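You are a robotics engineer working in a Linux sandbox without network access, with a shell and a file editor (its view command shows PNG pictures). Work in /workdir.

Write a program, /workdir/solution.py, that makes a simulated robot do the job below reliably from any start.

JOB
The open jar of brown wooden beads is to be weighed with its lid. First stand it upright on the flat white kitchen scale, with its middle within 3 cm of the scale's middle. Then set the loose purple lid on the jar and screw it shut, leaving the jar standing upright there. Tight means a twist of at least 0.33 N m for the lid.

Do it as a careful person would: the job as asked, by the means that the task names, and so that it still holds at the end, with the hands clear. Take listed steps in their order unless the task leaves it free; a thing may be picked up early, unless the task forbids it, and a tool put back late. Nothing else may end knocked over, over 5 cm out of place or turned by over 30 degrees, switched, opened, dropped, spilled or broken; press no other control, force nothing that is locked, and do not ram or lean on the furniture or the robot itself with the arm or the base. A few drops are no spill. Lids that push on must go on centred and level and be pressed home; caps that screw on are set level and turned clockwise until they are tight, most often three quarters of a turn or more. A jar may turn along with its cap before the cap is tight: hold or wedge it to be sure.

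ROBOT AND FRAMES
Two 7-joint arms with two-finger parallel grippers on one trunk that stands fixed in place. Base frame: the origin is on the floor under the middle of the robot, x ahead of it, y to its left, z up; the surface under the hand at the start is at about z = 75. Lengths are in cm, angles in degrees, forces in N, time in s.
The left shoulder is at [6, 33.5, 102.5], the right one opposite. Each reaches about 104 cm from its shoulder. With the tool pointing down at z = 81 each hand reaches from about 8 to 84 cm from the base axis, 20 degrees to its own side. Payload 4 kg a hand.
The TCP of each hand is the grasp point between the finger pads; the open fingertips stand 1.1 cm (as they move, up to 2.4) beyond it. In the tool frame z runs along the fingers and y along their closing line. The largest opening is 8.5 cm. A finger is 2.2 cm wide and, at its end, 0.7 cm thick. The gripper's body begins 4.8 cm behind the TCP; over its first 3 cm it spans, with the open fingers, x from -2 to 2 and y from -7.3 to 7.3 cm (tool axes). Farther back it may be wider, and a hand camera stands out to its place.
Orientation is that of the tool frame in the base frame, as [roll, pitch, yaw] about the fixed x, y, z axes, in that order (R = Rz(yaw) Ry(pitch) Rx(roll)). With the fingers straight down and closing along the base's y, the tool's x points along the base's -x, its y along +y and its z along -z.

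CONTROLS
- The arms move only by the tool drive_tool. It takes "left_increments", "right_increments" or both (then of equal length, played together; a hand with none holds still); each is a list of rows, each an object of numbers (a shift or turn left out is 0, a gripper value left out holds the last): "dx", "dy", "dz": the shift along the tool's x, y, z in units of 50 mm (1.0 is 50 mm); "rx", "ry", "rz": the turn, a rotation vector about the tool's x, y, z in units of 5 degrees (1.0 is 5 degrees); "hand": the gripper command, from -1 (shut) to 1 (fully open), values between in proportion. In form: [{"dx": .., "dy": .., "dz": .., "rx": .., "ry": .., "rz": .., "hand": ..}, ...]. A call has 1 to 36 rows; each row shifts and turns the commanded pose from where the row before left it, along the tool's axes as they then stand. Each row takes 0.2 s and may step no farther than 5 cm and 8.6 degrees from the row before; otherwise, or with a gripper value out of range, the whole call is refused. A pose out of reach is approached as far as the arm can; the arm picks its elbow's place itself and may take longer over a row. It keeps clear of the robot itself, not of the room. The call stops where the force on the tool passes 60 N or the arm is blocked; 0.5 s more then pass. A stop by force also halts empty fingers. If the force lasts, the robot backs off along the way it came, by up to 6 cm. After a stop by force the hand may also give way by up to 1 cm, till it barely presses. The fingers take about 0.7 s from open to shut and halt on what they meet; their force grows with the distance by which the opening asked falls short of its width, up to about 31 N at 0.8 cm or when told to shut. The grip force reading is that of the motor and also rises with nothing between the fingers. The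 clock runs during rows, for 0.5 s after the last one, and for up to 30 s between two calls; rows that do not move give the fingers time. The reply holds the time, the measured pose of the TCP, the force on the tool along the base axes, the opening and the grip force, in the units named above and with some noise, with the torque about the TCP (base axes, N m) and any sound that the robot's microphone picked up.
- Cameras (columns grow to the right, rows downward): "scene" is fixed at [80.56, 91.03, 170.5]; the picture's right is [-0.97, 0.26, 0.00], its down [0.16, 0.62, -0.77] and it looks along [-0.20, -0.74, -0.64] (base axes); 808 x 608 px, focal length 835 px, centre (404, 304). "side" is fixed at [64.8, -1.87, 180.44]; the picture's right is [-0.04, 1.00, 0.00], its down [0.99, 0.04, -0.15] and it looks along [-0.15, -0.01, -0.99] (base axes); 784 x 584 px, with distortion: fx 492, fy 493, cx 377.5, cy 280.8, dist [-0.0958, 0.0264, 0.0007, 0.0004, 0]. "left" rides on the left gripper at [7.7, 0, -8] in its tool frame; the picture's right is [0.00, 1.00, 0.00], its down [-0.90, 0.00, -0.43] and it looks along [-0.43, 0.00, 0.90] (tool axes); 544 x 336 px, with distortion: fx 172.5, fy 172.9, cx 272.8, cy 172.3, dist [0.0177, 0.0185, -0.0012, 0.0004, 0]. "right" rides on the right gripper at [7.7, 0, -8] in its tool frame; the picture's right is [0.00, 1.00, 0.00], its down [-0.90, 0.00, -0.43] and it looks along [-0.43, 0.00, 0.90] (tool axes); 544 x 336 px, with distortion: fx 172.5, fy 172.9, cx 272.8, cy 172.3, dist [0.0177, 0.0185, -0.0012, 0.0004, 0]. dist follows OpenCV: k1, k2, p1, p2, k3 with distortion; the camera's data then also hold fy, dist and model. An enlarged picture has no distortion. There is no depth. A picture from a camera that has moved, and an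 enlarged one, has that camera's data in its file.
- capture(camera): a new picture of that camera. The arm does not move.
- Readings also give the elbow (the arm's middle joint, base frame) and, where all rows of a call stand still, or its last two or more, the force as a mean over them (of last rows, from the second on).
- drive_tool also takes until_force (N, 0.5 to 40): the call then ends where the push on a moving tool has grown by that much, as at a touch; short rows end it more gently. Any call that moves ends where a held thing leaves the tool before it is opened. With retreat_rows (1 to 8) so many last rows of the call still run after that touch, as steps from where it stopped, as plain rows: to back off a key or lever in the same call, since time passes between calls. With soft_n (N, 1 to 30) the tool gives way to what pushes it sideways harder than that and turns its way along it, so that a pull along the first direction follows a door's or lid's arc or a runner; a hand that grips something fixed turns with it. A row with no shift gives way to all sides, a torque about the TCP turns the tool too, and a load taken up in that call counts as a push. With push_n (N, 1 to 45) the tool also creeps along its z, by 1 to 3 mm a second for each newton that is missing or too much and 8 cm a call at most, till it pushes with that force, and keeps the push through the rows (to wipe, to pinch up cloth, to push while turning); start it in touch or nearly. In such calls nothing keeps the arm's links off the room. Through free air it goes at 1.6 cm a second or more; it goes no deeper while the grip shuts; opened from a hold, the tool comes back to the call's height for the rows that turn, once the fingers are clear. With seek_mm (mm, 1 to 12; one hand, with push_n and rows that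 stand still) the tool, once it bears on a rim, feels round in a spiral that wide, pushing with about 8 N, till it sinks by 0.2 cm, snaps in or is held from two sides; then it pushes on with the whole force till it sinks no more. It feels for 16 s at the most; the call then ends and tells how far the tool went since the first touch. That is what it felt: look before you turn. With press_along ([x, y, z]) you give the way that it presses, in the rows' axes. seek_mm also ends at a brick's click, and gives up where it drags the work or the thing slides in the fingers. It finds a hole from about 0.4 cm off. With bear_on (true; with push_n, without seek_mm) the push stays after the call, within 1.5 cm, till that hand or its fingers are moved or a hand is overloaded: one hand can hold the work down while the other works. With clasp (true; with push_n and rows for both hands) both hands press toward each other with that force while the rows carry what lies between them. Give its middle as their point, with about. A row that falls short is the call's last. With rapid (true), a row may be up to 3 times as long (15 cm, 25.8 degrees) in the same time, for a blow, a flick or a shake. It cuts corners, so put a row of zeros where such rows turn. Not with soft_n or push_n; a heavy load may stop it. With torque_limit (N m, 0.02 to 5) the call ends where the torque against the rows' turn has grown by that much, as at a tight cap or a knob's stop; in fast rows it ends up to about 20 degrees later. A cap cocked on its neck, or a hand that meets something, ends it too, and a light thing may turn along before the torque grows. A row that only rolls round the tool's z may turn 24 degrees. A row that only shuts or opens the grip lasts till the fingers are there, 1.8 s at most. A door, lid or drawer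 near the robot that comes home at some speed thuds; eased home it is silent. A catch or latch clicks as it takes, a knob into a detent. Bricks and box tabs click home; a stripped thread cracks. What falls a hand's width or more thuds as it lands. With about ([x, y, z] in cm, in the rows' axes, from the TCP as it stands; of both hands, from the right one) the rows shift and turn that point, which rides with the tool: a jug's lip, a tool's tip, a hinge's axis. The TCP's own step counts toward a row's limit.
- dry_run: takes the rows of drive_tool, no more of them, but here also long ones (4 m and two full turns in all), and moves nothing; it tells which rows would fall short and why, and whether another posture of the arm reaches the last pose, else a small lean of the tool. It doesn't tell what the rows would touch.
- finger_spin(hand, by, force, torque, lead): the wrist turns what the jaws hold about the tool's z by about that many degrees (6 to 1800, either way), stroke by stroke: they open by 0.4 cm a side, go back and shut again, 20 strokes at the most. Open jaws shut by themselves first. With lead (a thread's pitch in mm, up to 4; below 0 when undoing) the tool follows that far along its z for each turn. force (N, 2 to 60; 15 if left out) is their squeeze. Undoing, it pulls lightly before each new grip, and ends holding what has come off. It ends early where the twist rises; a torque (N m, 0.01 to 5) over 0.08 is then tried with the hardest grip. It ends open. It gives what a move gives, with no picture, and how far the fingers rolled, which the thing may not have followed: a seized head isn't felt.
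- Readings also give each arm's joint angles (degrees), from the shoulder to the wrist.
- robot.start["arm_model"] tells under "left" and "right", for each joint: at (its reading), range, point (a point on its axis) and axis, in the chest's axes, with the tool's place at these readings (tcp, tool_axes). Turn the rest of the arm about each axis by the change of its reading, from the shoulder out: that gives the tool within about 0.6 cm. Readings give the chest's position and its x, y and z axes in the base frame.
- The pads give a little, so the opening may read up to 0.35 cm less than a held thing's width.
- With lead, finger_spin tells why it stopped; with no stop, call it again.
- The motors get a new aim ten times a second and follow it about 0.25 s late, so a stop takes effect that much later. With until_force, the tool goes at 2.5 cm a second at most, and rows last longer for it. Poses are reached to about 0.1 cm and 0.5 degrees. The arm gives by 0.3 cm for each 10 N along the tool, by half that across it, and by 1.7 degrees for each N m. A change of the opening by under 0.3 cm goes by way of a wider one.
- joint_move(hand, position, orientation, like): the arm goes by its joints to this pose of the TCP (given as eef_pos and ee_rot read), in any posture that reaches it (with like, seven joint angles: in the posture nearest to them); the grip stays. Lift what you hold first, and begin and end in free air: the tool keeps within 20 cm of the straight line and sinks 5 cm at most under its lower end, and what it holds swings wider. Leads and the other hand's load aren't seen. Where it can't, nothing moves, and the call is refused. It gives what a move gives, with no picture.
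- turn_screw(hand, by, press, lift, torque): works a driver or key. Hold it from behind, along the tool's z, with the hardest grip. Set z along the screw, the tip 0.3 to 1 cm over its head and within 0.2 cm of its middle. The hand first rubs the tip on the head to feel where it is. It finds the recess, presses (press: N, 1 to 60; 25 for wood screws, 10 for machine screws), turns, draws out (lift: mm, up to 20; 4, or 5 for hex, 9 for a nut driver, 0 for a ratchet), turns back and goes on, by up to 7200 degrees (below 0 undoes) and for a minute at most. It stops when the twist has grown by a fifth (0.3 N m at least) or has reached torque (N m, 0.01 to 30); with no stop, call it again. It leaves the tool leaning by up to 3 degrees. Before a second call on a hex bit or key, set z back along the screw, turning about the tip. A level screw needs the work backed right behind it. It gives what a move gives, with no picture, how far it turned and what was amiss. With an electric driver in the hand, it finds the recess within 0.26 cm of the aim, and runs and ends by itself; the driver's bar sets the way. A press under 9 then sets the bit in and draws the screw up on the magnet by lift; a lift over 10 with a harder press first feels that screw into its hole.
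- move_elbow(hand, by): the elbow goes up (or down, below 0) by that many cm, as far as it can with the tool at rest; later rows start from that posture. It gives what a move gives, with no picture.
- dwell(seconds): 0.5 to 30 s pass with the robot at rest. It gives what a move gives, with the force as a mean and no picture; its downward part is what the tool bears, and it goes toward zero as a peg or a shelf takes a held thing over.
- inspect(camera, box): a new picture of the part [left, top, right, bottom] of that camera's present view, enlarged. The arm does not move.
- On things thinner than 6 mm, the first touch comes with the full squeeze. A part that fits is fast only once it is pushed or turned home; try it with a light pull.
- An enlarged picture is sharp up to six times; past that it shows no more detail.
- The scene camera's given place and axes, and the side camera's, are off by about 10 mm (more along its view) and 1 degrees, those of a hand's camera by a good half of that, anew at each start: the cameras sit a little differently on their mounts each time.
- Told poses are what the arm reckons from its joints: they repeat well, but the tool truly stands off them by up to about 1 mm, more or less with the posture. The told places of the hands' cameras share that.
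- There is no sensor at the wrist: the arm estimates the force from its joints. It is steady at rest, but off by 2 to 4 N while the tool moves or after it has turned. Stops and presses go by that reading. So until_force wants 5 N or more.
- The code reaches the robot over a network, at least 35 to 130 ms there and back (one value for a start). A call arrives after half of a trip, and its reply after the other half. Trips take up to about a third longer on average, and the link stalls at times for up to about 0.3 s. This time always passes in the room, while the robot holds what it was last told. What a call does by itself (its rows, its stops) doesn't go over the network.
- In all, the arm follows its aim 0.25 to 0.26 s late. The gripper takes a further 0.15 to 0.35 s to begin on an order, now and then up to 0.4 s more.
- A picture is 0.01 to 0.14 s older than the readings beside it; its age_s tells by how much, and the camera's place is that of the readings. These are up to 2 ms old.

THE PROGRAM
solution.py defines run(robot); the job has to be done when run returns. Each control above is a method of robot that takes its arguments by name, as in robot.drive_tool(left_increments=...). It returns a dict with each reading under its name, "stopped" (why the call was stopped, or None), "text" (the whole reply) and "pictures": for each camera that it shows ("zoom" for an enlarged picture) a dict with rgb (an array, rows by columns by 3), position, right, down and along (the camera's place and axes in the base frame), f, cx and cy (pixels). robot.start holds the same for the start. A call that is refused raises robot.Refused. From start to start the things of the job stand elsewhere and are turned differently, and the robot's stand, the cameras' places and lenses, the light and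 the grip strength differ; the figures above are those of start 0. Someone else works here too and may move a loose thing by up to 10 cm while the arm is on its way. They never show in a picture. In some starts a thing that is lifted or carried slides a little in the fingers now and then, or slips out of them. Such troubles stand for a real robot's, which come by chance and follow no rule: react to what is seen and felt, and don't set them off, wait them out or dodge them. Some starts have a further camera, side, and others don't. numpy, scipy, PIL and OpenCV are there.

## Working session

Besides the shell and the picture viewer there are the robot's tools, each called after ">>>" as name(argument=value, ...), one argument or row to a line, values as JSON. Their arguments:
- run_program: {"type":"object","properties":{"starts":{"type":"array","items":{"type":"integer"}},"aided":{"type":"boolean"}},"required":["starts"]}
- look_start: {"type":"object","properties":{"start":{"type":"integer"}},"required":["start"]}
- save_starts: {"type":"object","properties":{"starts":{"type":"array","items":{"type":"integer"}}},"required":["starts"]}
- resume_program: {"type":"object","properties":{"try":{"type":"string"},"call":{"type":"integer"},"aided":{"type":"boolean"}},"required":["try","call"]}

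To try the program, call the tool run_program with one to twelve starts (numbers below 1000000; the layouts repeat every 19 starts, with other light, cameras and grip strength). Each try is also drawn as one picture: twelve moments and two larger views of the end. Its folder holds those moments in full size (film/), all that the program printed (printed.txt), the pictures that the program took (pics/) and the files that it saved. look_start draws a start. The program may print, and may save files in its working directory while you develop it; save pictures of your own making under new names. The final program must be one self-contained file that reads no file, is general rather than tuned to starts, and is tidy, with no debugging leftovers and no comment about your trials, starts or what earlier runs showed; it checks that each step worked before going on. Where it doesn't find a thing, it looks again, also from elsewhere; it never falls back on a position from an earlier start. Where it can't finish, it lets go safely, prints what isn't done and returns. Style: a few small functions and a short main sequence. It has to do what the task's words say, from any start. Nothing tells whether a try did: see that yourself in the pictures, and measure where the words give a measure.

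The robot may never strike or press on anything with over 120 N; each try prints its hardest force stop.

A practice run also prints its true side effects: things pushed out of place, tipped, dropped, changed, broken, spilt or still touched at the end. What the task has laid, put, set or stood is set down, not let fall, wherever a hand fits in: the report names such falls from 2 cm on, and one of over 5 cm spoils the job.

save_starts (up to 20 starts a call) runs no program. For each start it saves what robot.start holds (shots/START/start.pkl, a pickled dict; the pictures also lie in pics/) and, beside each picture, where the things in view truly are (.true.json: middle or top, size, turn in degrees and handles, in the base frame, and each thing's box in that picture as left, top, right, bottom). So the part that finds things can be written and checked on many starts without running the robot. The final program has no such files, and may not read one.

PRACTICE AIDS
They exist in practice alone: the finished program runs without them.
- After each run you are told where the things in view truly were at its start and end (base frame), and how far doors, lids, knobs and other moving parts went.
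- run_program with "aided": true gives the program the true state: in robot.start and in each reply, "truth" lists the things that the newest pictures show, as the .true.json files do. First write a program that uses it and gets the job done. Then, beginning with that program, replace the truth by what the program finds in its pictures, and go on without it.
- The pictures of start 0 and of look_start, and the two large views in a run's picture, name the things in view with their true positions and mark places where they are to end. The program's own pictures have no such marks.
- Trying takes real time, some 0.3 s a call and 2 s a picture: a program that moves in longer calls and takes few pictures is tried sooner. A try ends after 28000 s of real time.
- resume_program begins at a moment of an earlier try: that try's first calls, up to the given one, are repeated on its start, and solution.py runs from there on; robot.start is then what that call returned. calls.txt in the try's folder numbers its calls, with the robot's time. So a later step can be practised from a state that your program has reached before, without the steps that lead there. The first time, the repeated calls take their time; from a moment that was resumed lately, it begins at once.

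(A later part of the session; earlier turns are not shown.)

>>> run_program(
  starts=[100,101,102,103,104,105,106,107,108,109,110,111],
)

```text
start 100: the program ran to its end; ended at 264 s after 189 calls; force stops 0; side effects: none; picture: runs/029_start100/film.png
truly, at the start (base frame, cm): bead jar middle [63.4, -4.5, 79.6], turned -153.0 degrees; kitchen scale middle [83.0, 16.0, 75.9], turned -86.0 degrees; lid middle [58.0, 10.0, 75.7], turned -90.0 degrees; winder crank middle [60.3, 34.5, 80.2], turned to 0.0 degrees (shut 0.0, open 360.0); index card middle [73.0, -5.0, 75.1], turned -85.0 degrees; left bead box latch middle [71.4, -29.2, 75.6], turned to 70.0 degrees (shut 0.0, open 70.0); winder spool middle [70.4, 34.5, 80.7], turned to 0.0 degrees (shut 0.0, open 360.0)
truly, at the end (base frame, cm): bead jar middle [83.1, 15.9, 81.4], turned -160.0 degrees; kitchen scale middle [83.0, 16.0, 75.9], turned -86.0 degrees; index card middle [73.0, -5.0, 75.1], turned -85.0 degrees; kitchen scale tare button middle [74.8, 9.9, 76.9], slid to -0.0 (shut 0.0, open 0.2); lid middle [83.1, 15.9, 85.7], turned -7.0 degrees; rubber stamp middle [88.0, -8.0, 78.9], turned -82.0 degrees; winder spool middle [70.4, 34.5, 80.7], turned to 0.0 degrees (shut 0.0, open 360.0); winder crank middle [60.3, 34.5, 80.2], turned to 0.0 degrees (shut 0.0, open 360.0); glue pot switch middle [99.4, 0.0, 77.0], turned to 12.0 degrees (shut 12.0, open -12.0); left bead box latch middle [71.4, -29.2, 75.6], turned to 70.0 degrees (shut 0.0, open 70.0); glue pot middle [106.0, 0.0, 77.8], turned -90.0 degrees; bead box lid middle [75.7, -36.7, 76.1], turned to 184.0 degrees (shut 0.0, open 184.0); right bead box latch middle [67.2, -38.4, 75.6], turned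 to 70.0 degrees (shut 0.0, open 70.0); ink pad middle [110.0, -21.0, 75.8], turned -90.0 degrees; elastic cord hank middle [95.2, -37.1, 75.5], turned -90.0 degrees
truly, parts that move: winder crank turns from 0 (shut) to 360 (open) degrees: 0 at the start, 0 to 0 on the way, 0 at the end; left bead box latch turns from 0 (shut) to 70 (open) degrees: 70 at the start, 70 to 70 on the way, 70 at the end; winder spool turns from 0 (shut) to 360 (open) degrees: 0 at the start, 0 to 0 on the way, 0 at the end; kitchen scale tare button slides from 0 (shut) to 2 (open) mm: -0 at the start, -0 to -0 on the way, -0 at the end; right bead box latch turns from 0 (shut) to 70 (open) degrees: 70 at the start, 70 to 70 on the way, 70 at the end; bead box lid turns from 0 (shut) to 184 (open) degrees: 184 at the start, 184 to 184 on the way, 184 at the end; glue pot switch turns from 12 (shut) to -12 (open) degrees: 12 at the start, 12 to 12 on the way, 12 at the end; desk lamp switch slides from 0 (shut) to 2 (open) mm: -0 at the start, -0 to -0 on the way, -0 at the end
The jar stands 0.2 cm from the middle of the scale.
The lid stopped after 280 degrees, at 0.64 N m.
Done: the shut jar stands 0.3 cm from the middle of the scale.

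start 101: the program ran to its end; ended at 253 s after 196 calls; force stops 0; side effects: none; picture: runs/029_start101/film.png
truly, at the start (base frame, cm): bead jar middle [35.9, -5.5, 79.6], turned 6.0 degrees; kitchen scale middle [63.0, 9.8, 75.9], turned -4.0 degrees; winder crank middle [50.3, 29.5, 80.2], turned to 0.0 degrees (shut 0.0, open 360.0); winder spool middle [60.4, 29.5, 80.7], turned to 0.0 degrees (shut 0.0, open 360.0); lid middle [48.0, 5.0, 75.7], turned -90.0 degrees; index card middle [63.0, -10.0, 75.1], turned -85.0 degrees; left bead box latch middle [61.4, -34.2, 75.6], turned to 70.0 degrees (shut 0.0, open 70.0)
truly, at the end (base frame, cm): bead jar middle [63.0, 9.4, 81.4], turned -40.0 degrees; kitchen scale middle [63.0, 9.8, 75.9], turned -4.0 degrees; lid middle [63.0, 9.4, 85.7], turned -6.0 degrees; index card middle [63.0, -10.0, 75.1], turned -85.0 degrees; kitchen scale tare button middle [68.0, 0.9, 76.9], slid to -0.0 (shut 0.0, open 0.2); rubber stamp middle [78.0, -13.0, 78.9], turned -82.0 degrees; winder crank middle [50.3, 29.5, 80.2], turned to 0.0 degrees (shut 0.0, open 360.0); winder spool middle [60.4, 29.5, 80.7], turned to 0.0 degrees (shut 0.0, open 360.0); left bead box latch middle [61.4, -34.2, 75.6], turned to 70.0 degrees (shut 0.0, open 70.0); glue pot switch middle [89.4, -5.0, 77.0], turned to 12.0 degrees (shut 12.0, open -12.0); bead box lid middle [65.7, -41.7, 76.1], turned to 184.0 degrees (shut 0.0, open 184.0); glue pot middle [96.0, -5.0, 77.8], turned -90.0 degrees
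truly, parts that move: winder crank turns from 0 (shut) to 360 (open) degrees: 0 at the start, 0 to 0 on the way, 0 at the end; winder spool turns from 0 (shut) to 360 (open) degrees: 0 at the start, 0 to 0 on the way, 0 at the end; left bead box latch turns from 0 (shut) to 70 (open) degrees: 70 at the start, 70 to 70 on the way, 70 at the end; kitchen scale tare button slides from 0 (shut) to 2 (open) mm: -0 at the start, -0 to -0 on the way, -0 at the end; bead box lid turns from 0 (shut) to 184 (open) degrees: 184 at the start, 184 to 184 on the way, 184 at the end; glue pot switch turns from 12 (shut) to -12 (open) degrees: 12 at the start, 12 to 12 on the way, 12 at the end; desk lamp switch slides from 0 (shut) to 2 (open) mm: -0 at the start, -0 to -0 on the way, -0 at the end
The jar stands 0.4 cm from the middle of the scale.
The lid stopped after 280 degrees, at 0.82 N m.
Done: the shut jar stands 0.5 cm from the middle of the scale.

start 102: the program ran to its end; ended at 245 s after 184 calls; force stops 0; side effects: none; picture: runs/029_start102/film.png
truly, at the start (base frame, cm): bead jar middle [50.6, -4.4, 79.6], turned -166.0 degrees; kitchen scale middle [78.0, 11.0, 75.9], turned -86.0 degrees; winder crank middle [55.3, 29.5, 80.2], turned to 0.0 degrees (shut 0.0, open 360.0); lid middle [53.0, 5.0, 75.7], turned -90.0 degrees; index card middle [68.0, -10.0, 75.1], turned -85.0 degrees; winder spool middle [65.4, 29.5, 80.7], turned to 0.0 degrees (shut 0.0, open 360.0); left bead box latch middle [66.5, -34.2, 75.6], turned to 70.0 degrees (shut 0.0, open 70.0); kitchen scale tare button middle [69.8, 4.9, 76.9], slid to -0.0 (shut 0.0, open 0.2)
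truly, at the end (base frame, cm): bead jar middle [77.9, 11.4, 81.4], turned -171.0 degrees; kitchen scale middle [78.0, 11.0, 75.9], turned -86.0 degrees; index card middle [68.0, -10.0, 75.1], turned -85.0 degrees; kitchen scale tare button middle [69.8, 4.9, 76.9], slid to -0.0 (shut 0.0, open 0.2); lid middle [77.9, 11.4, 85.7], turned 5.0 degrees; rubber stamp middle [83.0, -13.0, 78.9], turned -82.0 degrees; winder crank middle [55.3, 29.5, 80.2], turned to 0.0 degrees (shut 0.0, open 360.0); winder spool middle [65.4, 29.5, 80.7], turned to 0.0 degrees (shut 0.0, open 360.0); glue pot switch middle [94.4, -5.0, 77.0], turned to 12.0 degrees (shut 12.0, open -12.0); left bead box latch middle [66.5, -34.2, 75.6], turned to 70.0 degrees (shut 0.0, open 70.0); glue pot middle [101.0, -5.0, 77.8], turned -90.0 degrees; bead box lid middle [70.7, -41.7, 76.1], turned to 184.0 degrees (shut 0.0, open 184.0); right bead box latch middle [62.3, -43.3, 75.6], turned to 70.0 degrees (shut 0.0, open 70.0); ink pad middle [105.0, -26.0, 75.8], turned -90.0 degrees
truly, parts that move: winder crank turns from 0 (shut) to 360 (open) degrees: 0 at the start, 0 to 0 on the way, 0 at the end; winder spool turns from 0 (shut) to 360 (open) degrees: 0 at the start, 0 to 0 on the way, 0 at the end; left bead box latch turns from 0 (shut) to 70 (open) degrees: 70 at the start, 70 to 70 on the way, 70 at the end; kitchen scale tare button slides from 0 (shut) to 2 (open) mm: -0 at the start, -0 to -0 on the way, -0 at the end; right bead box latch turns from 0 (shut) to 70 (open) degrees: 70 at the start, 70 to 70 on the way, 70 at the end; bead box lid turns from 0 (shut) to 184 (open) degrees: 184 at the start, 184 to 184 on the way, 184 at the end; glue pot switch turns from 12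 (shut) to -12 (open) degrees: 12 at the start, 12 to 12 on the way, 12 at the end; desk lamp switch slides from 0 (shut) to 2 (open) mm: -0 at the start, -0 to -0 on the way, -0 at the end
The jar stands 0.0 cm from the middle of the scale.
The lid stopped after 269 degrees, at 0.65 N m.
Done: the shut jar stands 0.1 cm from the middle of the scale.

start 103: the program ran to its end; ended at 253 s after 200 calls; force stops 0; side effects: none; picture: runs/029_start103/film.png
truly, at the start (base frame, cm): bead jar middle [50.4, -33.7, 79.6], turned 4.0 degrees; kitchen scale middle [78.0, 11.0, 75.9], turned -86.0 degrees; lid middle [53.0, 5.0, 75.7], turned -90.0 degrees; right bead box latch middle [62.2, -43.4, 75.6], turned to 70.0 degrees (shut 0.0, open 70.0); kitchen scale tare button middle [69.8, 4.9, 76.9], slid to -0.0 (shut 0.0, open 0.2); winder crank middle [55.3, 29.5, 80.2], turned to 0.0 degrees (shut 0.0, open 360.0); left bead box latch middle [66.4, -34.2, 75.6], turned to 70.0 degrees (shut 0.0, open 70.0); winder spool middle [65.4, 29.5, 80.7], turned to 0.0 degrees (shut 0.0, open 360.0); bead box lid middle [70.7, -41.7, 76.1], turned to 184.0 degrees (shut 0.0, open 184.0); index card middle [68.0, -10.0, 75.1], turned -85.0 degrees
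truly, at the end (base frame, cm): bead jar middle [78.1, 11.0, 81.4], turned -9.0 degrees; kitchen scale middle [78.0, 11.0, 75.9], turned -86.0 degrees; index card middle [68.0, -10.0, 75.1], turned -85.0 degrees; kitchen scale tare button middle [69.8, 4.9, 76.9], slid to -0.0 (shut 0.0, open 0.2); lid middle [78.1, 11.0, 85.7], turned -5.0 degrees; rubber stamp middle [83.0, -13.0, 78.9], turned -82.0 degrees; winder crank middle [55.3, 29.5, 80.2], turned to 0.0 degrees (shut 0.0, open 360.0); winder spool middle [65.4, 29.5, 80.7], turned to 0.0 degrees (shut 0.0, open 360.0); glue pot switch middle [94.4, -5.0, 77.0], turned to 12.0 degrees (shut 12.0, open -12.0); left bead box latch middle [66.4, -34.2, 75.6], turned to 70.0 degrees (shut 0.0, open 70.0); glue pot middle [101.0, -5.0, 77.8], turned -90.0 degrees; bead box lid middle [70.7, -41.7, 76.1], turned to 184.0 degrees (shut 0.0, open 184.0); right bead box latch middle [62.2, -43.4, 75.6], turned to 70.0 degrees (shut 0.0, open 70.0); ink pad middle [105.0, -26.0, 75.8], turned -90.0 degrees; elastic cord hank middle [90.2, -42.1, 75.5], turned -90.0 degrees
truly, parts that move: right bead box latch turns from 0 (shut) to 70 (open) degrees: 70 at the start, 70 to 70 on the way, 70 at the end; kitchen scale tare button slides from 0 (shut) to 2 (open) mm: -0 at the start, -0 to -0 on the way, -0 at the end; winder crank turns from 0 (shut) to 360 (open) degrees: 0 at the start, 0 to 0 on the way, 0 at the end; left bead box latch turns from 0 (shut) to 70 (open) degrees: 70 at the start, 70 to 70 on the way, 70 at the end; winder spool turns from 0 (shut) to 360 (open) degrees: 0 at the start, 0 to 0 on the way, 0 at the end; bead box lid turns from 0 (shut) to 184 (open) degrees: 184 at the start, 184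 to 184 on the way, 184 at the end; glue pot switch turns from 12 (shut) to -12 (open) degrees: 12 at the start, 12 to 12 on the way, 12 at the end; desk lamp switch slides from 0 (shut) to 2 (open) mm: -0 at the start, -0 to -0 on the way, -0 at the end
The jar stands 0.5 cm from the middle of the scale.
The lid stopped after 274 degrees, at 0.70 N m.
Done: the shut jar stands 0.3 cm from the middle of the scale.

start 104: the program ran to its end; ended at 251 s after 198 calls; force stops 0; side effects: none; picture: runs/029_start104/film.png
truly, at the start (base frame, cm): bead jar middle [42.6, -8.8, 79.6], turned -55.0 degrees; kitchen scale middle [78.0, 11.0, 75.9], turned -86.0 degrees; lid middle [53.0, 5.0, 75.7], turned -90.0 degrees; winder crank middle [55.3, 29.5, 80.2], turned to 0.0 degrees (shut 0.0, open 360.0); winder spool middle [65.4, 29.5, 80.7], turned to 0.0 degrees (shut 0.0, open 360.0); kitchen scale tare button middle [69.8, 4.9, 76.9], slid to -0.0 (shut 0.0, open 0.2)
truly, at the end (base frame, cm): bead jar middle [78.2, 11.1, 81.4], turned -79.0 degrees; kitchen scale middle [78.0, 11.0, 75.9], turned -86.0 degrees; index card middle [68.0, -10.0, 75.1], turned -85.0 degrees; kitchen scale tare button middle [69.8, 4.9, 76.9], slid to -0.0 (shut 0.0, open 0.2); lid middle [78.2, 11.1, 85.7], turned 0.0 degrees; rubber stamp middle [83.0, -13.0, 78.9], turned -82.0 degrees; winder crank middle [55.3, 29.5, 80.2], turned to 0.0 degrees (shut 0.0, open 360.0); winder spool middle [65.4, 29.5, 80.7], turned to 0.0 degrees (shut 0.0, open 360.0); glue pot switch middle [94.4, -5.0, 77.0], turned to 12.0 degrees (shut 12.0, open -12.0); left bead box latch middle [66.4, -34.2, 75.6], turned to 70.0 degrees (shut 0.0, open 70.0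); glue pot middle [101.0, -5.0, 77.8], turned -90.0 degrees; bead box lid middle [70.7, -41.7, 76.1], turned to 184.0 degrees (shut 0.0, open 184.0); ink pad middle [105.0, -26.0, 75.8], turned -90.0 degrees; right bead box latch middle [62.2, -43.4, 75.6], turned to 70.0 degrees (shut 0.0, open 70.0); elastic cord hank middle [90.2, -42.1, 75.5], turned -90.0 degrees
truly, parts that move: winder crank turns from 0 (shut) to 360 (open) degrees: 0 at the start, 0 to 0 on the way, 0 at the end; winder spool turns from 0 (shut) to 360 (open) degrees: 0 at the start, 0 to 0 on the way, 0 at the end; kitchen scale tare button slides from 0 (shut) to 2 (open) mm: -0 at the start, -0 to -0 on the way, -0 at the end; left bead box latch turns from 0 (shut) to 70 (open) degrees: 70 at the start, 70 to 70 on the way, 70 at the end; right bead box latch turns from 0 (shut) to 70 (open) degrees: 70 at the start, 70 to 70 on the way, 70 at the end; bead box lid turns from 0 (shut) to 184 (open) degrees: 184 at the start, 184 to 184 on the way, 184 at the end; glue pot switch turns from 12 (shut) to -12 (open) degrees: 12 at the start, 12 to 12 on the way, 12 at the end; desk lamp switch slides from 0 (shut) to 2 (open) mm: -0 at the start, -0 to -0 on the way, -0 at the end
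The jar stands 0.6 cm from the middle of the scale.
The lid stopped after 274 degrees, at 0.65 N m.
Done: the shut jar stands 0.2 cm from the middle of the scale.

start 105: the program ran to its end; ended at 251 s after 200 calls; force stops 0; side effects: none; picture: runs/029_start105/film.png
truly, at the start (base frame, cm): bead jar middle [60.5, -20.4, 79.6], turned 143.0 degrees; kitchen scale middle [78.0, 16.0, 75.9], turned -86.0 degrees; lid middle [53.0, 10.0, 75.7], turned -90.0 degrees; winder crank middle [55.3, 34.5, 80.2], turned to 0.0 degrees (shut 0.0, open 360.0); left bead box latch middle [66.4, -29.2, 75.6], turned to 70.0 degrees (shut 0.0, open 70.0); right bead box latch middle [62.2, -38.4, 75.6], turned to 70.0 degrees (shut 0.0, open 70.0); kitchen scale tare button middle [69.8, 9.9, 76.9], slid to -0.0 (shut 0.0, open 0.2); winder spool middle [65.4, 34.5, 80.7], turned to 0.0 degrees (shut 0.0, open 360.0)
truly, at the end (base frame, cm): bead jar middle [77.9, 16.3, 81.4], turned 140.0 degrees; kitchen scale middle [78.0, 16.0, 75.9], turned -86.0 degrees; index card middle [68.0, -5.0, 75.1], turned -85.0 degrees; kitchen scale tare button middle [69.8, 9.9, 76.9], slid to -0.0 (shut 0.0, open 0.2); lid middle [77.9, 16.3, 85.7], turned -3.0 degrees; rubber stamp middle [83.0, -8.0, 78.9], turned -82.0 degrees; winder spool middle [65.4, 34.5, 80.7], turned to 0.0 degrees (shut 0.0, open 360.0); winder crank middle [55.3, 34.5, 80.2], turned to 0.0 degrees (shut 0.0, open 360.0); glue pot switch middle [94.4, 0.0, 77.0], turned to 12.0 degrees (shut 12.0, open -12.0); left bead box latch middle [66.4, -29.2, 75.6], turned to 70.0 degrees (shut 0.0, open 70.0); glue pot middle [101.0, 0.0, 77.8], turned -90.0 degrees; bead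 box lid middle [70.7, -36.7, 76.1], turned to 184.0 degrees (shut 0.0, open 184.0); right bead box latch middle [62.2, -38.4, 75.6], turned to 70.0 degrees (shut 0.0, open 70.0); ink pad middle [105.0, -21.0, 75.8], turned -90.0 degrees
truly, parts that move: winder crank turns from 0 (shut) to 360 (open) degrees: 0 at the start, 0 to 0 on the way, 0 at the end; left bead box latch turns from 0 (shut) to 70 (open) degrees: 70 at the start, 70 to 70 on the way, 70 at the end; right bead box latch turns from 0 (shut) to 70 (open) degrees: 70 at the start, 70 to 70 on the way, 70 at the end; kitchen scale tare button slides from 0 (shut) to 2 (open) mm: -0 at the start, -0 to -0 on the way, -0 at the end; winder spool turns from 0 (shut) to 360 (open) degrees: 0 at the start, 0 to 0 on the way, 0 at the end; bead box lid turns from 0 (shut) to 184 (open) degrees: 184 at the start, 184 to 184 on the way, 184 at the end; glue pot switch turns from 12 (shut) to -12 (open) degrees: 12 at the start, 12 to 12 on the way, 12 at the end; felt flower turns from 0 (shut) to 55 (open) degrees: 0.2 at the start, 0.2 to 0.2 on the way, 0.2 at the end
The jar stands 0.2 cm from the middle of the scale.
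The lid stopped after 279 degrees, at 0.70 N m.
Done: the shut jar stands 0.0 cm from the middle of the scale.

start 106: the program ran to its end; ended at 255 s after 200 calls; force stops 0; side effects: none; picture: runs/029_start106/film.png
truly, at the start (base frame, cm): bead jar middle [41.6, -28.1, 79.6], turned -90.0 degrees; kitchen scale middle [73.0, 16.0, 75.9], turned -86.0 degrees; lid middle [48.0, 10.0, 75.7], turned -90.0 degrees; kitchen scale tare button middle [64.8, 9.9, 76.9], slid to -0.0 (shut 0.0, open 0.2); index card middle [63.0, -5.0, 75.1], turned -85.0 degrees; right bead box latch middle [57.2, -38.4, 75.6], turned to 70.0 degrees (shut 0.0, open 70.0); winder crank middle [50.3, 34.5, 80.2], turned to 0.0 degrees (shut 0.0, open 360.0); left bead box latch middle [61.4, -29.2, 75.6], turned to 70.0 degrees (shut 0.0, open 70.0); winder spool middle [60.4, 34.5, 80.7], turned to 0.0 degrees (shut 0.0, open 360.0); bead box lid middle [65.7, -36.7, 76.1], turned to 184.0 degrees (shut 0.0, open 184.0); rubber stamp middle [78.0, -8.0, 78.9], turned -82.0 degrees
truly, at the end (base frame, cm): bead jar middle [73.7, 15.8, 81.4], turned -100.0 degrees; kitchen scale middle [73.0, 16.0, 75.9], turned -86.0 degrees; index card middle [63.0, -5.0, 75.1], turned -85.0 degrees; kitchen scale tare button middle [64.8, 9.9, 76.9], slid to -0.0 (shut 0.0, open 0.2); lid middle [73.7, 15.8, 85.7], turned -1.0 degrees; rubber stamp middle [78.0, -8.0, 78.9], turned -82.0 degrees; winder crank middle [50.3, 34.5, 80.2], turned to 0.0 degrees (shut 0.0, open 360.0); winder spool middle [60.4, 34.5, 80.7], turned to 0.0 degrees (shut 0.0, open 360.0); glue pot switch middle [89.4, 0.0, 77.0], turned to 12.0 degrees (shut 12.0, open -12.0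); left bead box latch middle [61.4, -29.2, 75.6], turned to 70.0 degrees (shut 0.0, open 70.0); glue pot middle [96.0, 0.0, 77.8], turned -90.0 degrees; bead box lid middle [65.7, -36.7, 76.1], turned to 184.0 degrees (shut 0.0, open 184.0); ink pad middle [100.0, -21.0, 75.8], turned -90.0 degrees; right bead box latch middle [57.2, -38.4, 75.6], turned to 70.0 degrees (shut 0.0, open 70.0); elastic cord hank middle [85.2, -37.1, 75.5], turned -90.0 degrees
truly, parts that move: kitchen scale tare button slides from 0 (shut) to 2 (open) mm: -0 at the start, -0 to -0 on the way, -0 at the end; right bead box latch turns from 0 (shut) to 70 (open) degrees: 70 at the start, 70 to 70 on the way, 70 at the end; winder crank turns from 0 (shut) to 360 (open) degrees: 0 at the start, 0 to 0 on the way, 0 at the end; left bead box latch turns from 0 (shut) to 70 (open) degrees: 70 at the start, 70 to 70 on the way, 70 at the end; winder spool turns from 0 (shut) to 360 (open) degrees: 0 at the start, 0 to 0 on the way, 0 at the end; bead box lid turns from 0 (shut) to 184 (open) degrees: 184 at the start, 184 to 184 on the way, 184 at the end; glue pot switch turns from 12 (shut) to -12 (open) degrees: 12 at the start, 12 to 12 on the way, 12 at the end; desk lamp switch slides from 0 (shut) to 2 (open) mm: -0 at the start, -0 to -0 on the way, -0 at the end
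The jar stands 0.2 cm from the middle of the scale.
The lid stopped after 274 degrees, at 0.93 N m.
Done: the shut jar stands 0.6 cm from the middle of the scale.

start 107: the program ran to its end; ended at 277 s after 211 calls; force stops 0; side effects: none; picture: runs/029_start107/film.png
truly, at the start (base frame, cm): bead jar middle [33.3, -10.1, 79.6], turned -49.0 degrees; kitchen scale middle [73.0, 11.0, 75.9], turned -86.0 degrees; lid middle [48.0, 5.0, 75.7], turned -90.0 degrees; winder crank middle [50.3, 29.5, 80.2], turned to 0.0 degrees (shut 0.0, open 360.0); winder spool middle [60.4, 29.5, 80.7], turned to 0.0 degrees (shut 0.0, open 360.0); kitchen scale tare button middle [64.8, 4.9, 76.9], slid to -0.0 (shut 0.0, open 0.2); index card middle [63.0, -10.0, 75.1], turned -85.0 degrees; left bead box latch middle [61.4, -34.2, 75.6], turned to 70.0 degrees (shut 0.0, open 70.0)
truly, at the end (base frame, cm): bead jar middle [73.5, 11.0, 81.4], turned -90.0 degrees; kitchen scale middle [73.0, 11.0, 75.9], turned -86.0 degrees; index card middle [63.0, -10.0, 75.1], turned -85.0 degrees; kitchen scale tare button middle [64.8, 4.9, 76.9], slid to -0.0 (shut 0.0, open 0.2); lid middle [73.5, 11.0, 85.7], turned 0.0 degrees; rubber stamp middle [78.0, -13.0, 78.9], turned -82.0 degrees; winder crank middle [50.3, 29.5, 80.2], turned to 0.0 degrees (shut 0.0, open 360.0); winder spool middle [60.4, 29.5, 80.7], turned to 0.0 degrees (shut 0.0, open 360.0); glue pot switch middle [89.4, -5.0, 77.0], turned to 12.0 degrees (shut 12.0, open -12.0); left bead box latch middle [61.4, -34.2, 75.6], turned to 70.0 degrees (shut 0.0, open 70.0); glue pot middle [96.0, -5.0, 77.8], turned -90.0 degrees; bead box lid middle [65.7, -41.7, 76.1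], turned to 184.0 degrees (shut 0.0, open 184.0); ink pad middle [100.0, -26.0, 75.8], turned -90.0 degrees; right bead box latch middle [57.2, -43.4, 75.6], turned to 70.0 degrees (shut 0.0, open 70.0); elastic cord hank middle [85.2, -42.1, 75.5], turned -90.0 degrees
truly, parts that move: winder crank turns from 0 (shut) to 360 (open) degrees: 0 at the start, 0 to 0 on the way, 0 at the end; winder spool turns from 0 (shut) to 360 (open) degrees: 0 at the start, 0 to 0 on the way, 0 at the end; kitchen scale tare button slides from 0 (shut) to 2 (open) mm: -0 at the start, -0 to -0 on the way, -0 at the end; left bead box latch turns from 0 (shut) to 70 (open) degrees: 70 at the start, 70 to 70 on the way, 70 at the end; right bead box latch turns from 0 (shut) to 70 (open) degrees: 70 at the start, 70 to 70 on the way, 70 at the end; bead box lid turns from 0 (shut) to 184 (open) degrees: 184 at the start, 184 to 184 on the way, 184 at the end; glue pot switch turns from 12 (shut) to -12 (open) degrees: 12 at the start, 12 to 12 on the way, 12 at the end; desk lamp switch slides from 0 (shut) to 2 (open) mm: -0 at the start, -0 to -0 on the way, -0 at the end
The jar stands 0.2 cm from the middle of the scale.
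The lid did not go over the neck; aiming again.
The lid stopped after 275 degrees, at 0.70 N m.
Done: the shut jar stands 0.6 cm from the middle of the scale.

start 108: the program ran to its end; ended at 258 s after 194 calls; force stops 0; side effects: none; picture: runs/029_start108/film.png
truly, at the start (base frame, cm): bead jar middle [39.1, -13.3, 79.6], turned -115.0 degrees; kitchen scale middle [78.0, 6.0, 75.9], turned -86.0 degrees; winder crank middle [55.3, 24.5, 80.2], turned to 0.0 degrees (shut 0.0, open 360.0); winder spool middle [65.4, 24.5, 80.7], turned to 0.0 degrees (shut 0.0, open 360.0); lid middle [53.0, 0.0, 75.7], turned -90.0 degrees; index card middle [68.0, -15.0, 75.1], turned -85.0 degrees; left bead box latch middle [66.4, -39.2, 75.6], turned to 70.0 degrees (shut 0.0, open 70.0); right bead box latch middle [62.2, -48.4, 75.6], turned to 70.0 degrees (shut 0.0, open 70.0); bead box lid middle [70.7, -46.7, 76.1], turned to 184.0 degrees (shut 0.0, open 184.0); kitchen scale tare button middle [69.8, -0.1, 76.9], slid to -0.0 (shut 0.0, open 0.2); rubber stamp middle [83.0, -18.0, 78.9], turned -82.0 degrees
truly, at the end (base frame, cm): bead jar middle [77.8, 6.4, 81.4], turned -148.0 degrees; kitchen scale middle [78.0, 6.0, 75.9], turned -86.0 degrees; index card middle [68.0, -15.0, 75.1], turned -85.0 degrees; kitchen scale tare button middle [69.8, -0.1, 76.9], slid to -0.0 (shut 0.0, open 0.2); lid middle [77.8, 6.4, 85.7], turned -1.0 degrees; rubber stamp middle [83.0, -18.0, 78.9], turned -82.0 degrees; winder crank middle [55.3, 24.5, 80.2], turned to 0.0 degrees (shut 0.0, open 360.0); winder spool middle [65.4, 24.5, 80.7], turned to 0.0 degrees (shut 0.0, open 360.0); glue pot switch middle [94.4, -10.0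, 77.0], turned to 12.0 degrees (shut 12.0, open -12.0); left bead box latch middle [66.4, -39.2, 75.6], turned to 70.0 degrees (shut 0.0, open 70.0); glue pot middle [101.0, -10.0, 77.8], turned -90.0 degrees; bead box lid middle [70.7, -46.7, 76.1], turned to 184.0 degrees (shut 0.0, open 184.0); right bead box latch middle [62.2, -48.4, 75.6], turned to 70.0 degrees (shut 0.0, open 70.0); ink pad middle [105.0, -31.0, 75.8], turned -90.0 degrees
truly, parts that move: winder crank turns from 0 (shut) to 360 (open) degrees: 0 at the start, 0 to 0 on the way, 0 at the end; winder spool turns from 0 (shut) to 360 (open) degrees: 0 at the start, 0 to 0 on the way, 0 at the end; left bead box latch turns from 0 (shut) to 70 (open) degrees: 70 at the start, 70 to 70 on the way, 70 at the end; right bead box latch turns from 0 (shut) to 70 (open) degrees: 70 at the start, 70 to 70 on the way, 70 at the end; bead box lid turns from 0 (shut) to 184 (open) degrees: 184 at the start, 184 to 184 on the way, 184 at the end; kitchen scale tare button slides from 0 (shut) to 2 (open) mm: -0 at the start, -0 to -0 on the way, -0 at the end; glue pot switch turns from 12 (shut) to -12 (open) degrees: 12 at the start, 12 to 12 on the way, 12 at the end; desk lamp switch slides from 0 (shut) to 2 (open) mm: -0 at the start, -0 to -0 on the way, -0 at the end
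The jar stands 0.3 cm from the middle of the scale.
The lid stopped after 277 degrees, at 0.64 N m.
Done: the shut jar stands 0.4 cm from the middle of the scale.

start 109: the program ran to its end; ended at 288 s after 209 calls; force stops 0; side effects: none; picture: runs/029_start109/film.png
truly, at the start (base frame, cm): bead jar middle [52.1, -7.6, 79.6], turned -102.0 degrees; kitchen scale middle [78.0, 11.0, 75.9], turned -86.0 degrees; winder crank middle [55.3, 29.5, 80.2], turned to 0.0 degrees (shut 0.0, open 360.0); lid middle [53.0, 5.0, 75.7], turned -90.0 degrees; winder spool middle [65.4, 29.5, 80.7], turned to 0.0 degrees (shut 0.0, open 360.0); index card middle [68.0, -10.0, 75.1], turned -85.0 degrees; left bead box latch middle [66.5, -34.2, 75.6], turned to 70.0 degrees (shut 0.0, open 70.0); kitchen scale tare button middle [69.8, 4.9, 76.9], slid to -0.0 (shut 0.0, open 0.2)
truly, at the end (base frame, cm): bead jar middle [78.2, 11.4, 81.4], turned -101.0 degrees; kitchen scale middle [78.0, 11.0, 75.9], turned -86.0 degrees; index card middle [68.5, -9.9, 75.1], turned -85.0 degrees; kitchen scale tare button middle [69.8, 4.9, 76.9], slid to -0.0 (shut 0.0, open 0.2); lid middle [78.2, 11.4, 85.7], turned 0.0 degrees; rubber stamp middle [83.0, -13.0, 78.9], turned -82.0 degrees; winder crank middle [55.3, 29.5, 80.2], turned to 0.0 degrees (shut 0.0, open 360.0); winder spool middle [65.4, 29.5, 80.7], turned to 0.0 degrees (shut 0.0, open 360.0); glue pot switch middle [94.4, -5.0, 77.0], turned to 12.0 degrees (shut 12.0, open -12.0); left bead box latch middle [66.5, -34.2, 75.6], turned to 70.0 degrees (shut 0.0, open 70.0); glue pot middle [101.0, -5.0, 77.8], turned -90.0 degrees; bead box lid middle [70.7, -41.7, 76.1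], turned to 184.0 degrees (shut 0.0, open 184.0); ink pad middle [105.0, -26.0, 75.8], turned -90.0 degrees; right bead box latch middle [62.3, -43.3, 75.6], turned to 70.0 degrees (shut 0.0, open 70.0)
truly, parts that move: winder crank turns from 0 (shut) to 360 (open) degrees: 0 at the start, 0 to 0 on the way, 0 at the end; winder spool turns from 0 (shut) to 360 (open) degrees: 0 at the start, 0 to 0 on the way, 0 at the end; left bead box latch turns from 0 (shut) to 70 (open) degrees: 70 at the start, 70 to 70 on the way, 70 at the end; kitchen scale tare button slides from 0 (shut) to 2 (open) mm: -0 at the start, -0 to -0 on the way, -0 at the end; right bead box latch turns from 0 (shut) to 70 (open) degrees: 70 at the start, 70 to 70 on the way, 70 at the end; bead box lid turns from 0 (shut) to 184 (open) degrees: 184 at the start, 184 to 184 on the way, 184 at the end; glue pot switch turns from 12 (shut) to -12 (open) degrees: 12 at the start, 12 to 12 on the way, 12 at the end; desk lamp switch slides from 0 (shut) to 2 (open) mm: -0 at the start, -0 to -0 on the way, -0 at the end
Setback: the jar slid down onto the table.
The jar stands 0.3 cm from the middle of the scale.
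The lid stopped after 276 degrees, at 0.70 N m.
Done: the shut jar stands 0.2 cm from the middle of the scale.

start 110: the program ran to its end; ended at 272 s after 197 calls; force stops 0; side effects: none; picture: runs/029_start110/film.png
truly, at the start (base frame, cm): bead jar middle [55.2, -37.3, 79.6], turned -118.0 degrees; kitchen scale middle [83.0, 6.0, 75.9], turned -86.0 degrees; lid middle [58.0, 0.0, 75.7], turned -90.0 degrees; kitchen scale tare button middle [74.8, -0.1, 76.9], slid to -0.0 (shut 0.0, open 0.2); winder crank middle [60.3, 24.5, 80.2], turned to 0.0 degrees (shut 0.0, open 360.0); winder spool middle [70.4, 24.5, 80.7], turned to 0.0 degrees (shut 0.0, open 360.0); index card middle [73.0, -15.0, 75.1], turned -85.0 degrees; right bead box latch middle [67.3, -48.3, 75.6], turned to 70.0 degrees (shut 0.0, open 70.0)
truly, at the end (base frame, cm): bead jar middle [83.0, 6.2, 81.4], turned -118.0 degrees; kitchen scale middle [83.0, 6.0, 75.9], turned -86.0 degrees; index card middle [73.0, -15.0, 75.1], turned -85.0 degrees; kitchen scale tare button middle [74.8, -0.1, 76.9], slid to -0.0 (shut 0.0, open 0.2); lid middle [83.0, 6.2, 85.7], turned 0.0 degrees; rubber stamp middle [88.0, -18.0, 78.9], turned -82.0 degrees; winder crank middle [60.3, 24.5, 80.2], turned to 0.0 degrees (shut 0.0, open 360.0); winder spool middle [70.4, 24.5, 80.7], turned to 0.0 degrees (shut 0.0, open 360.0); glue pot switch middle [99.4, -10.0, 77.0], turned to 12.0 degrees (shut 12.0, open -12.0); left bead box latch middle [71.5, -39.2, 75.6], turned to 70.0 degrees (shut 0.0, open 70.0); glue pot middle [106.0, -10.0, 77.8], turned -90.0 degrees; bead box lid middle [75.7, -46.7, 76.1], turned to 184.0 degrees (shut 0.0, open 184.0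); right bead box latch middle [67.3, -48.3, 75.6], turned to 70.0 degrees (shut 0.0, open 70.0); ink pad middle [110.0, -31.0, 75.8], turned -90.0 degrees; elastic cord hank middle [95.3, -47.1, 75.5], turned -90.0 degrees
truly, parts that move: kitchen scale tare button slides from 0 (shut) to 2 (open) mm: -0 at the start, -0 to -0 on the way, -0 at the end; winder crank turns from 0 (shut) to 360 (open) degrees: 0 at the start, 0 to 0 on the way, 0 at the end; winder spool turns from 0 (shut) to 360 (open) degrees: 0 at the start, 0 to 0 on the way, 0 at the end; right bead box latch turns from 0 (shut) to 70 (open) degrees: 70 at the start, 70 to 70 on the way, 70 at the end; left bead box latch turns from 0 (shut) to 70 (open) degrees: 70 at the start, 70 to 70 on the way, 70 at the end; bead box lid turns from 0 (shut) to 184 (open) degrees: 184 at the start, 184 to 184 on the way, 184 at the end; glue pot switch turns from 12 (shut) to -12 (open) degrees: 12 at the start, 12 to 12 on the way, 12 at the end; desk lamp switch slides from 0 (shut) to 2 (open) mm: -0 at the start, -0 to -0 on the way, -0 at the end
The jar stands 0.3 cm from the middle of the scale.
The lid stopped after 275 degrees, at 0.70 N m.
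Done: the shut jar stands 0.2 cm from the middle of the scale.

start 111: the program ran to its end; ended at 246 s after 196 calls; force stops 0; side effects: none; picture: runs/029_start111/film.png
truly, at the start (base frame, cm): bead jar middle [53.6, -18.3, 79.6], turned -87.0 degrees; kitchen scale middle [78.0, 16.0, 75.9], turned -86.0 degrees; winder crank middle [55.3, 34.5, 80.2], turned to 0.0 degrees (shut 0.0, open 360.0); lid middle [53.0, 10.0, 75.7], turned -90.0 degrees; winder spool middle [65.4, 34.5, 80.7], turned to 0.0 degrees (shut 0.0, open 360.0); left bead box latch middle [66.4, -29.2, 75.6], turned to 70.0 degrees (shut 0.0, open 70.0); kitchen scale tare button middle [69.8, 9.9, 76.9], slid to -0.0 (shut 0.0, open 0.2); right bead box latch middle [62.2, -38.4, 75.6], turned to 70.0 degrees (shut 0.0, open 70.0); index card middle [68.0, -5.0, 75.1], turned -85.0 degrees; bead box lid middle [70.7, -36.7, 76.1], turned to 184.0 degrees (shut 0.0, open 184.0)
truly, at the end (base frame, cm): bead jar middle [78.0, 16.2, 81.4], turned -87.0 degrees; kitchen scale middle [78.0, 16.0, 75.9], turned -86.0 degrees; index card middle [68.0, -5.0, 75.1], turned -85.0 degrees; kitchen scale tare button middle [69.8, 9.9, 76.9], slid to -0.0 (shut 0.0, open 0.2); lid middle [78.0, 16.2, 85.7], turned 0.0 degrees; rubber stamp middle [83.0, -8.0, 78.9], turned -82.0 degrees; winder crank middle [55.3, 34.5, 80.2], turned to 0.0 degrees (shut 0.0, open 360.0); winder spool middle [65.4, 34.5, 80.7], turned to 0.0 degrees (shut 0.0, open 360.0); glue pot switch middle [94.4, 0.0, 77.0], turned to 12.0 degrees (shut 12.0, open -12.0); left bead box latch middle [66.4, -29.2, 75.6], turned to 70.0 degrees (shut 0.0, open 70.0); glue pot middle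 [101.0, 0.0, 77.8], turned -90.0 degrees; bead box lid middle [70.7, -36.7, 76.1], turned to 184.0 degrees (shut 0.0, open 184.0); right bead box latch middle [62.2, -38.4, 75.6], turned to 70.0 degrees (shut 0.0, open 70.0); ink pad middle [105.0, -21.0, 75.8], turned -90.0 degrees; elastic cord hank middle [90.2, -37.1, 75.5], turned -90.0 degrees
truly, parts that move: winder crank turns from 0 (shut) to 360 (open) degrees: 0 at the start, 0 to 0 on the way, 0 at the end; winder spool turns from 0 (shut) to 360 (open) degrees: 0 at the start, 0 to 0 on the way, 0 at the end; left bead box latch turns from 0 (shut) to 70 (open) degrees: 70 at the start, 70 to 70 on the way, 70 at the end; kitchen scale tare button slides from 0 (shut) to 2 (open) mm: -0 at the start, -0 to -0 on the way, -0 at the end; right bead box latch turns from 0 (shut) to 70 (open) degrees: 70 at the start, 70 to 70 on the way, 70 at the end; bead box lid turns from 0 (shut) to 184 (open) degrees: 184 at the start, 184 to 184 on the way, 184 at the end; glue pot switch turns from 12 (shut) to -12 (open) degrees: 12 at the start, 12 to 12 on the way, 12 at the end; desk lamp switch slides from 0 (shut) to 2 (open) mm: -0 at the start, -0 to -0 on the way, -0 at the end
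The jar stands 0.2 cm from the middle of the scale.
The lid stopped after 275 degrees, at 0.65 N m.
Done: the shut jar stands 0.1 cm from the middle of the scale.
```

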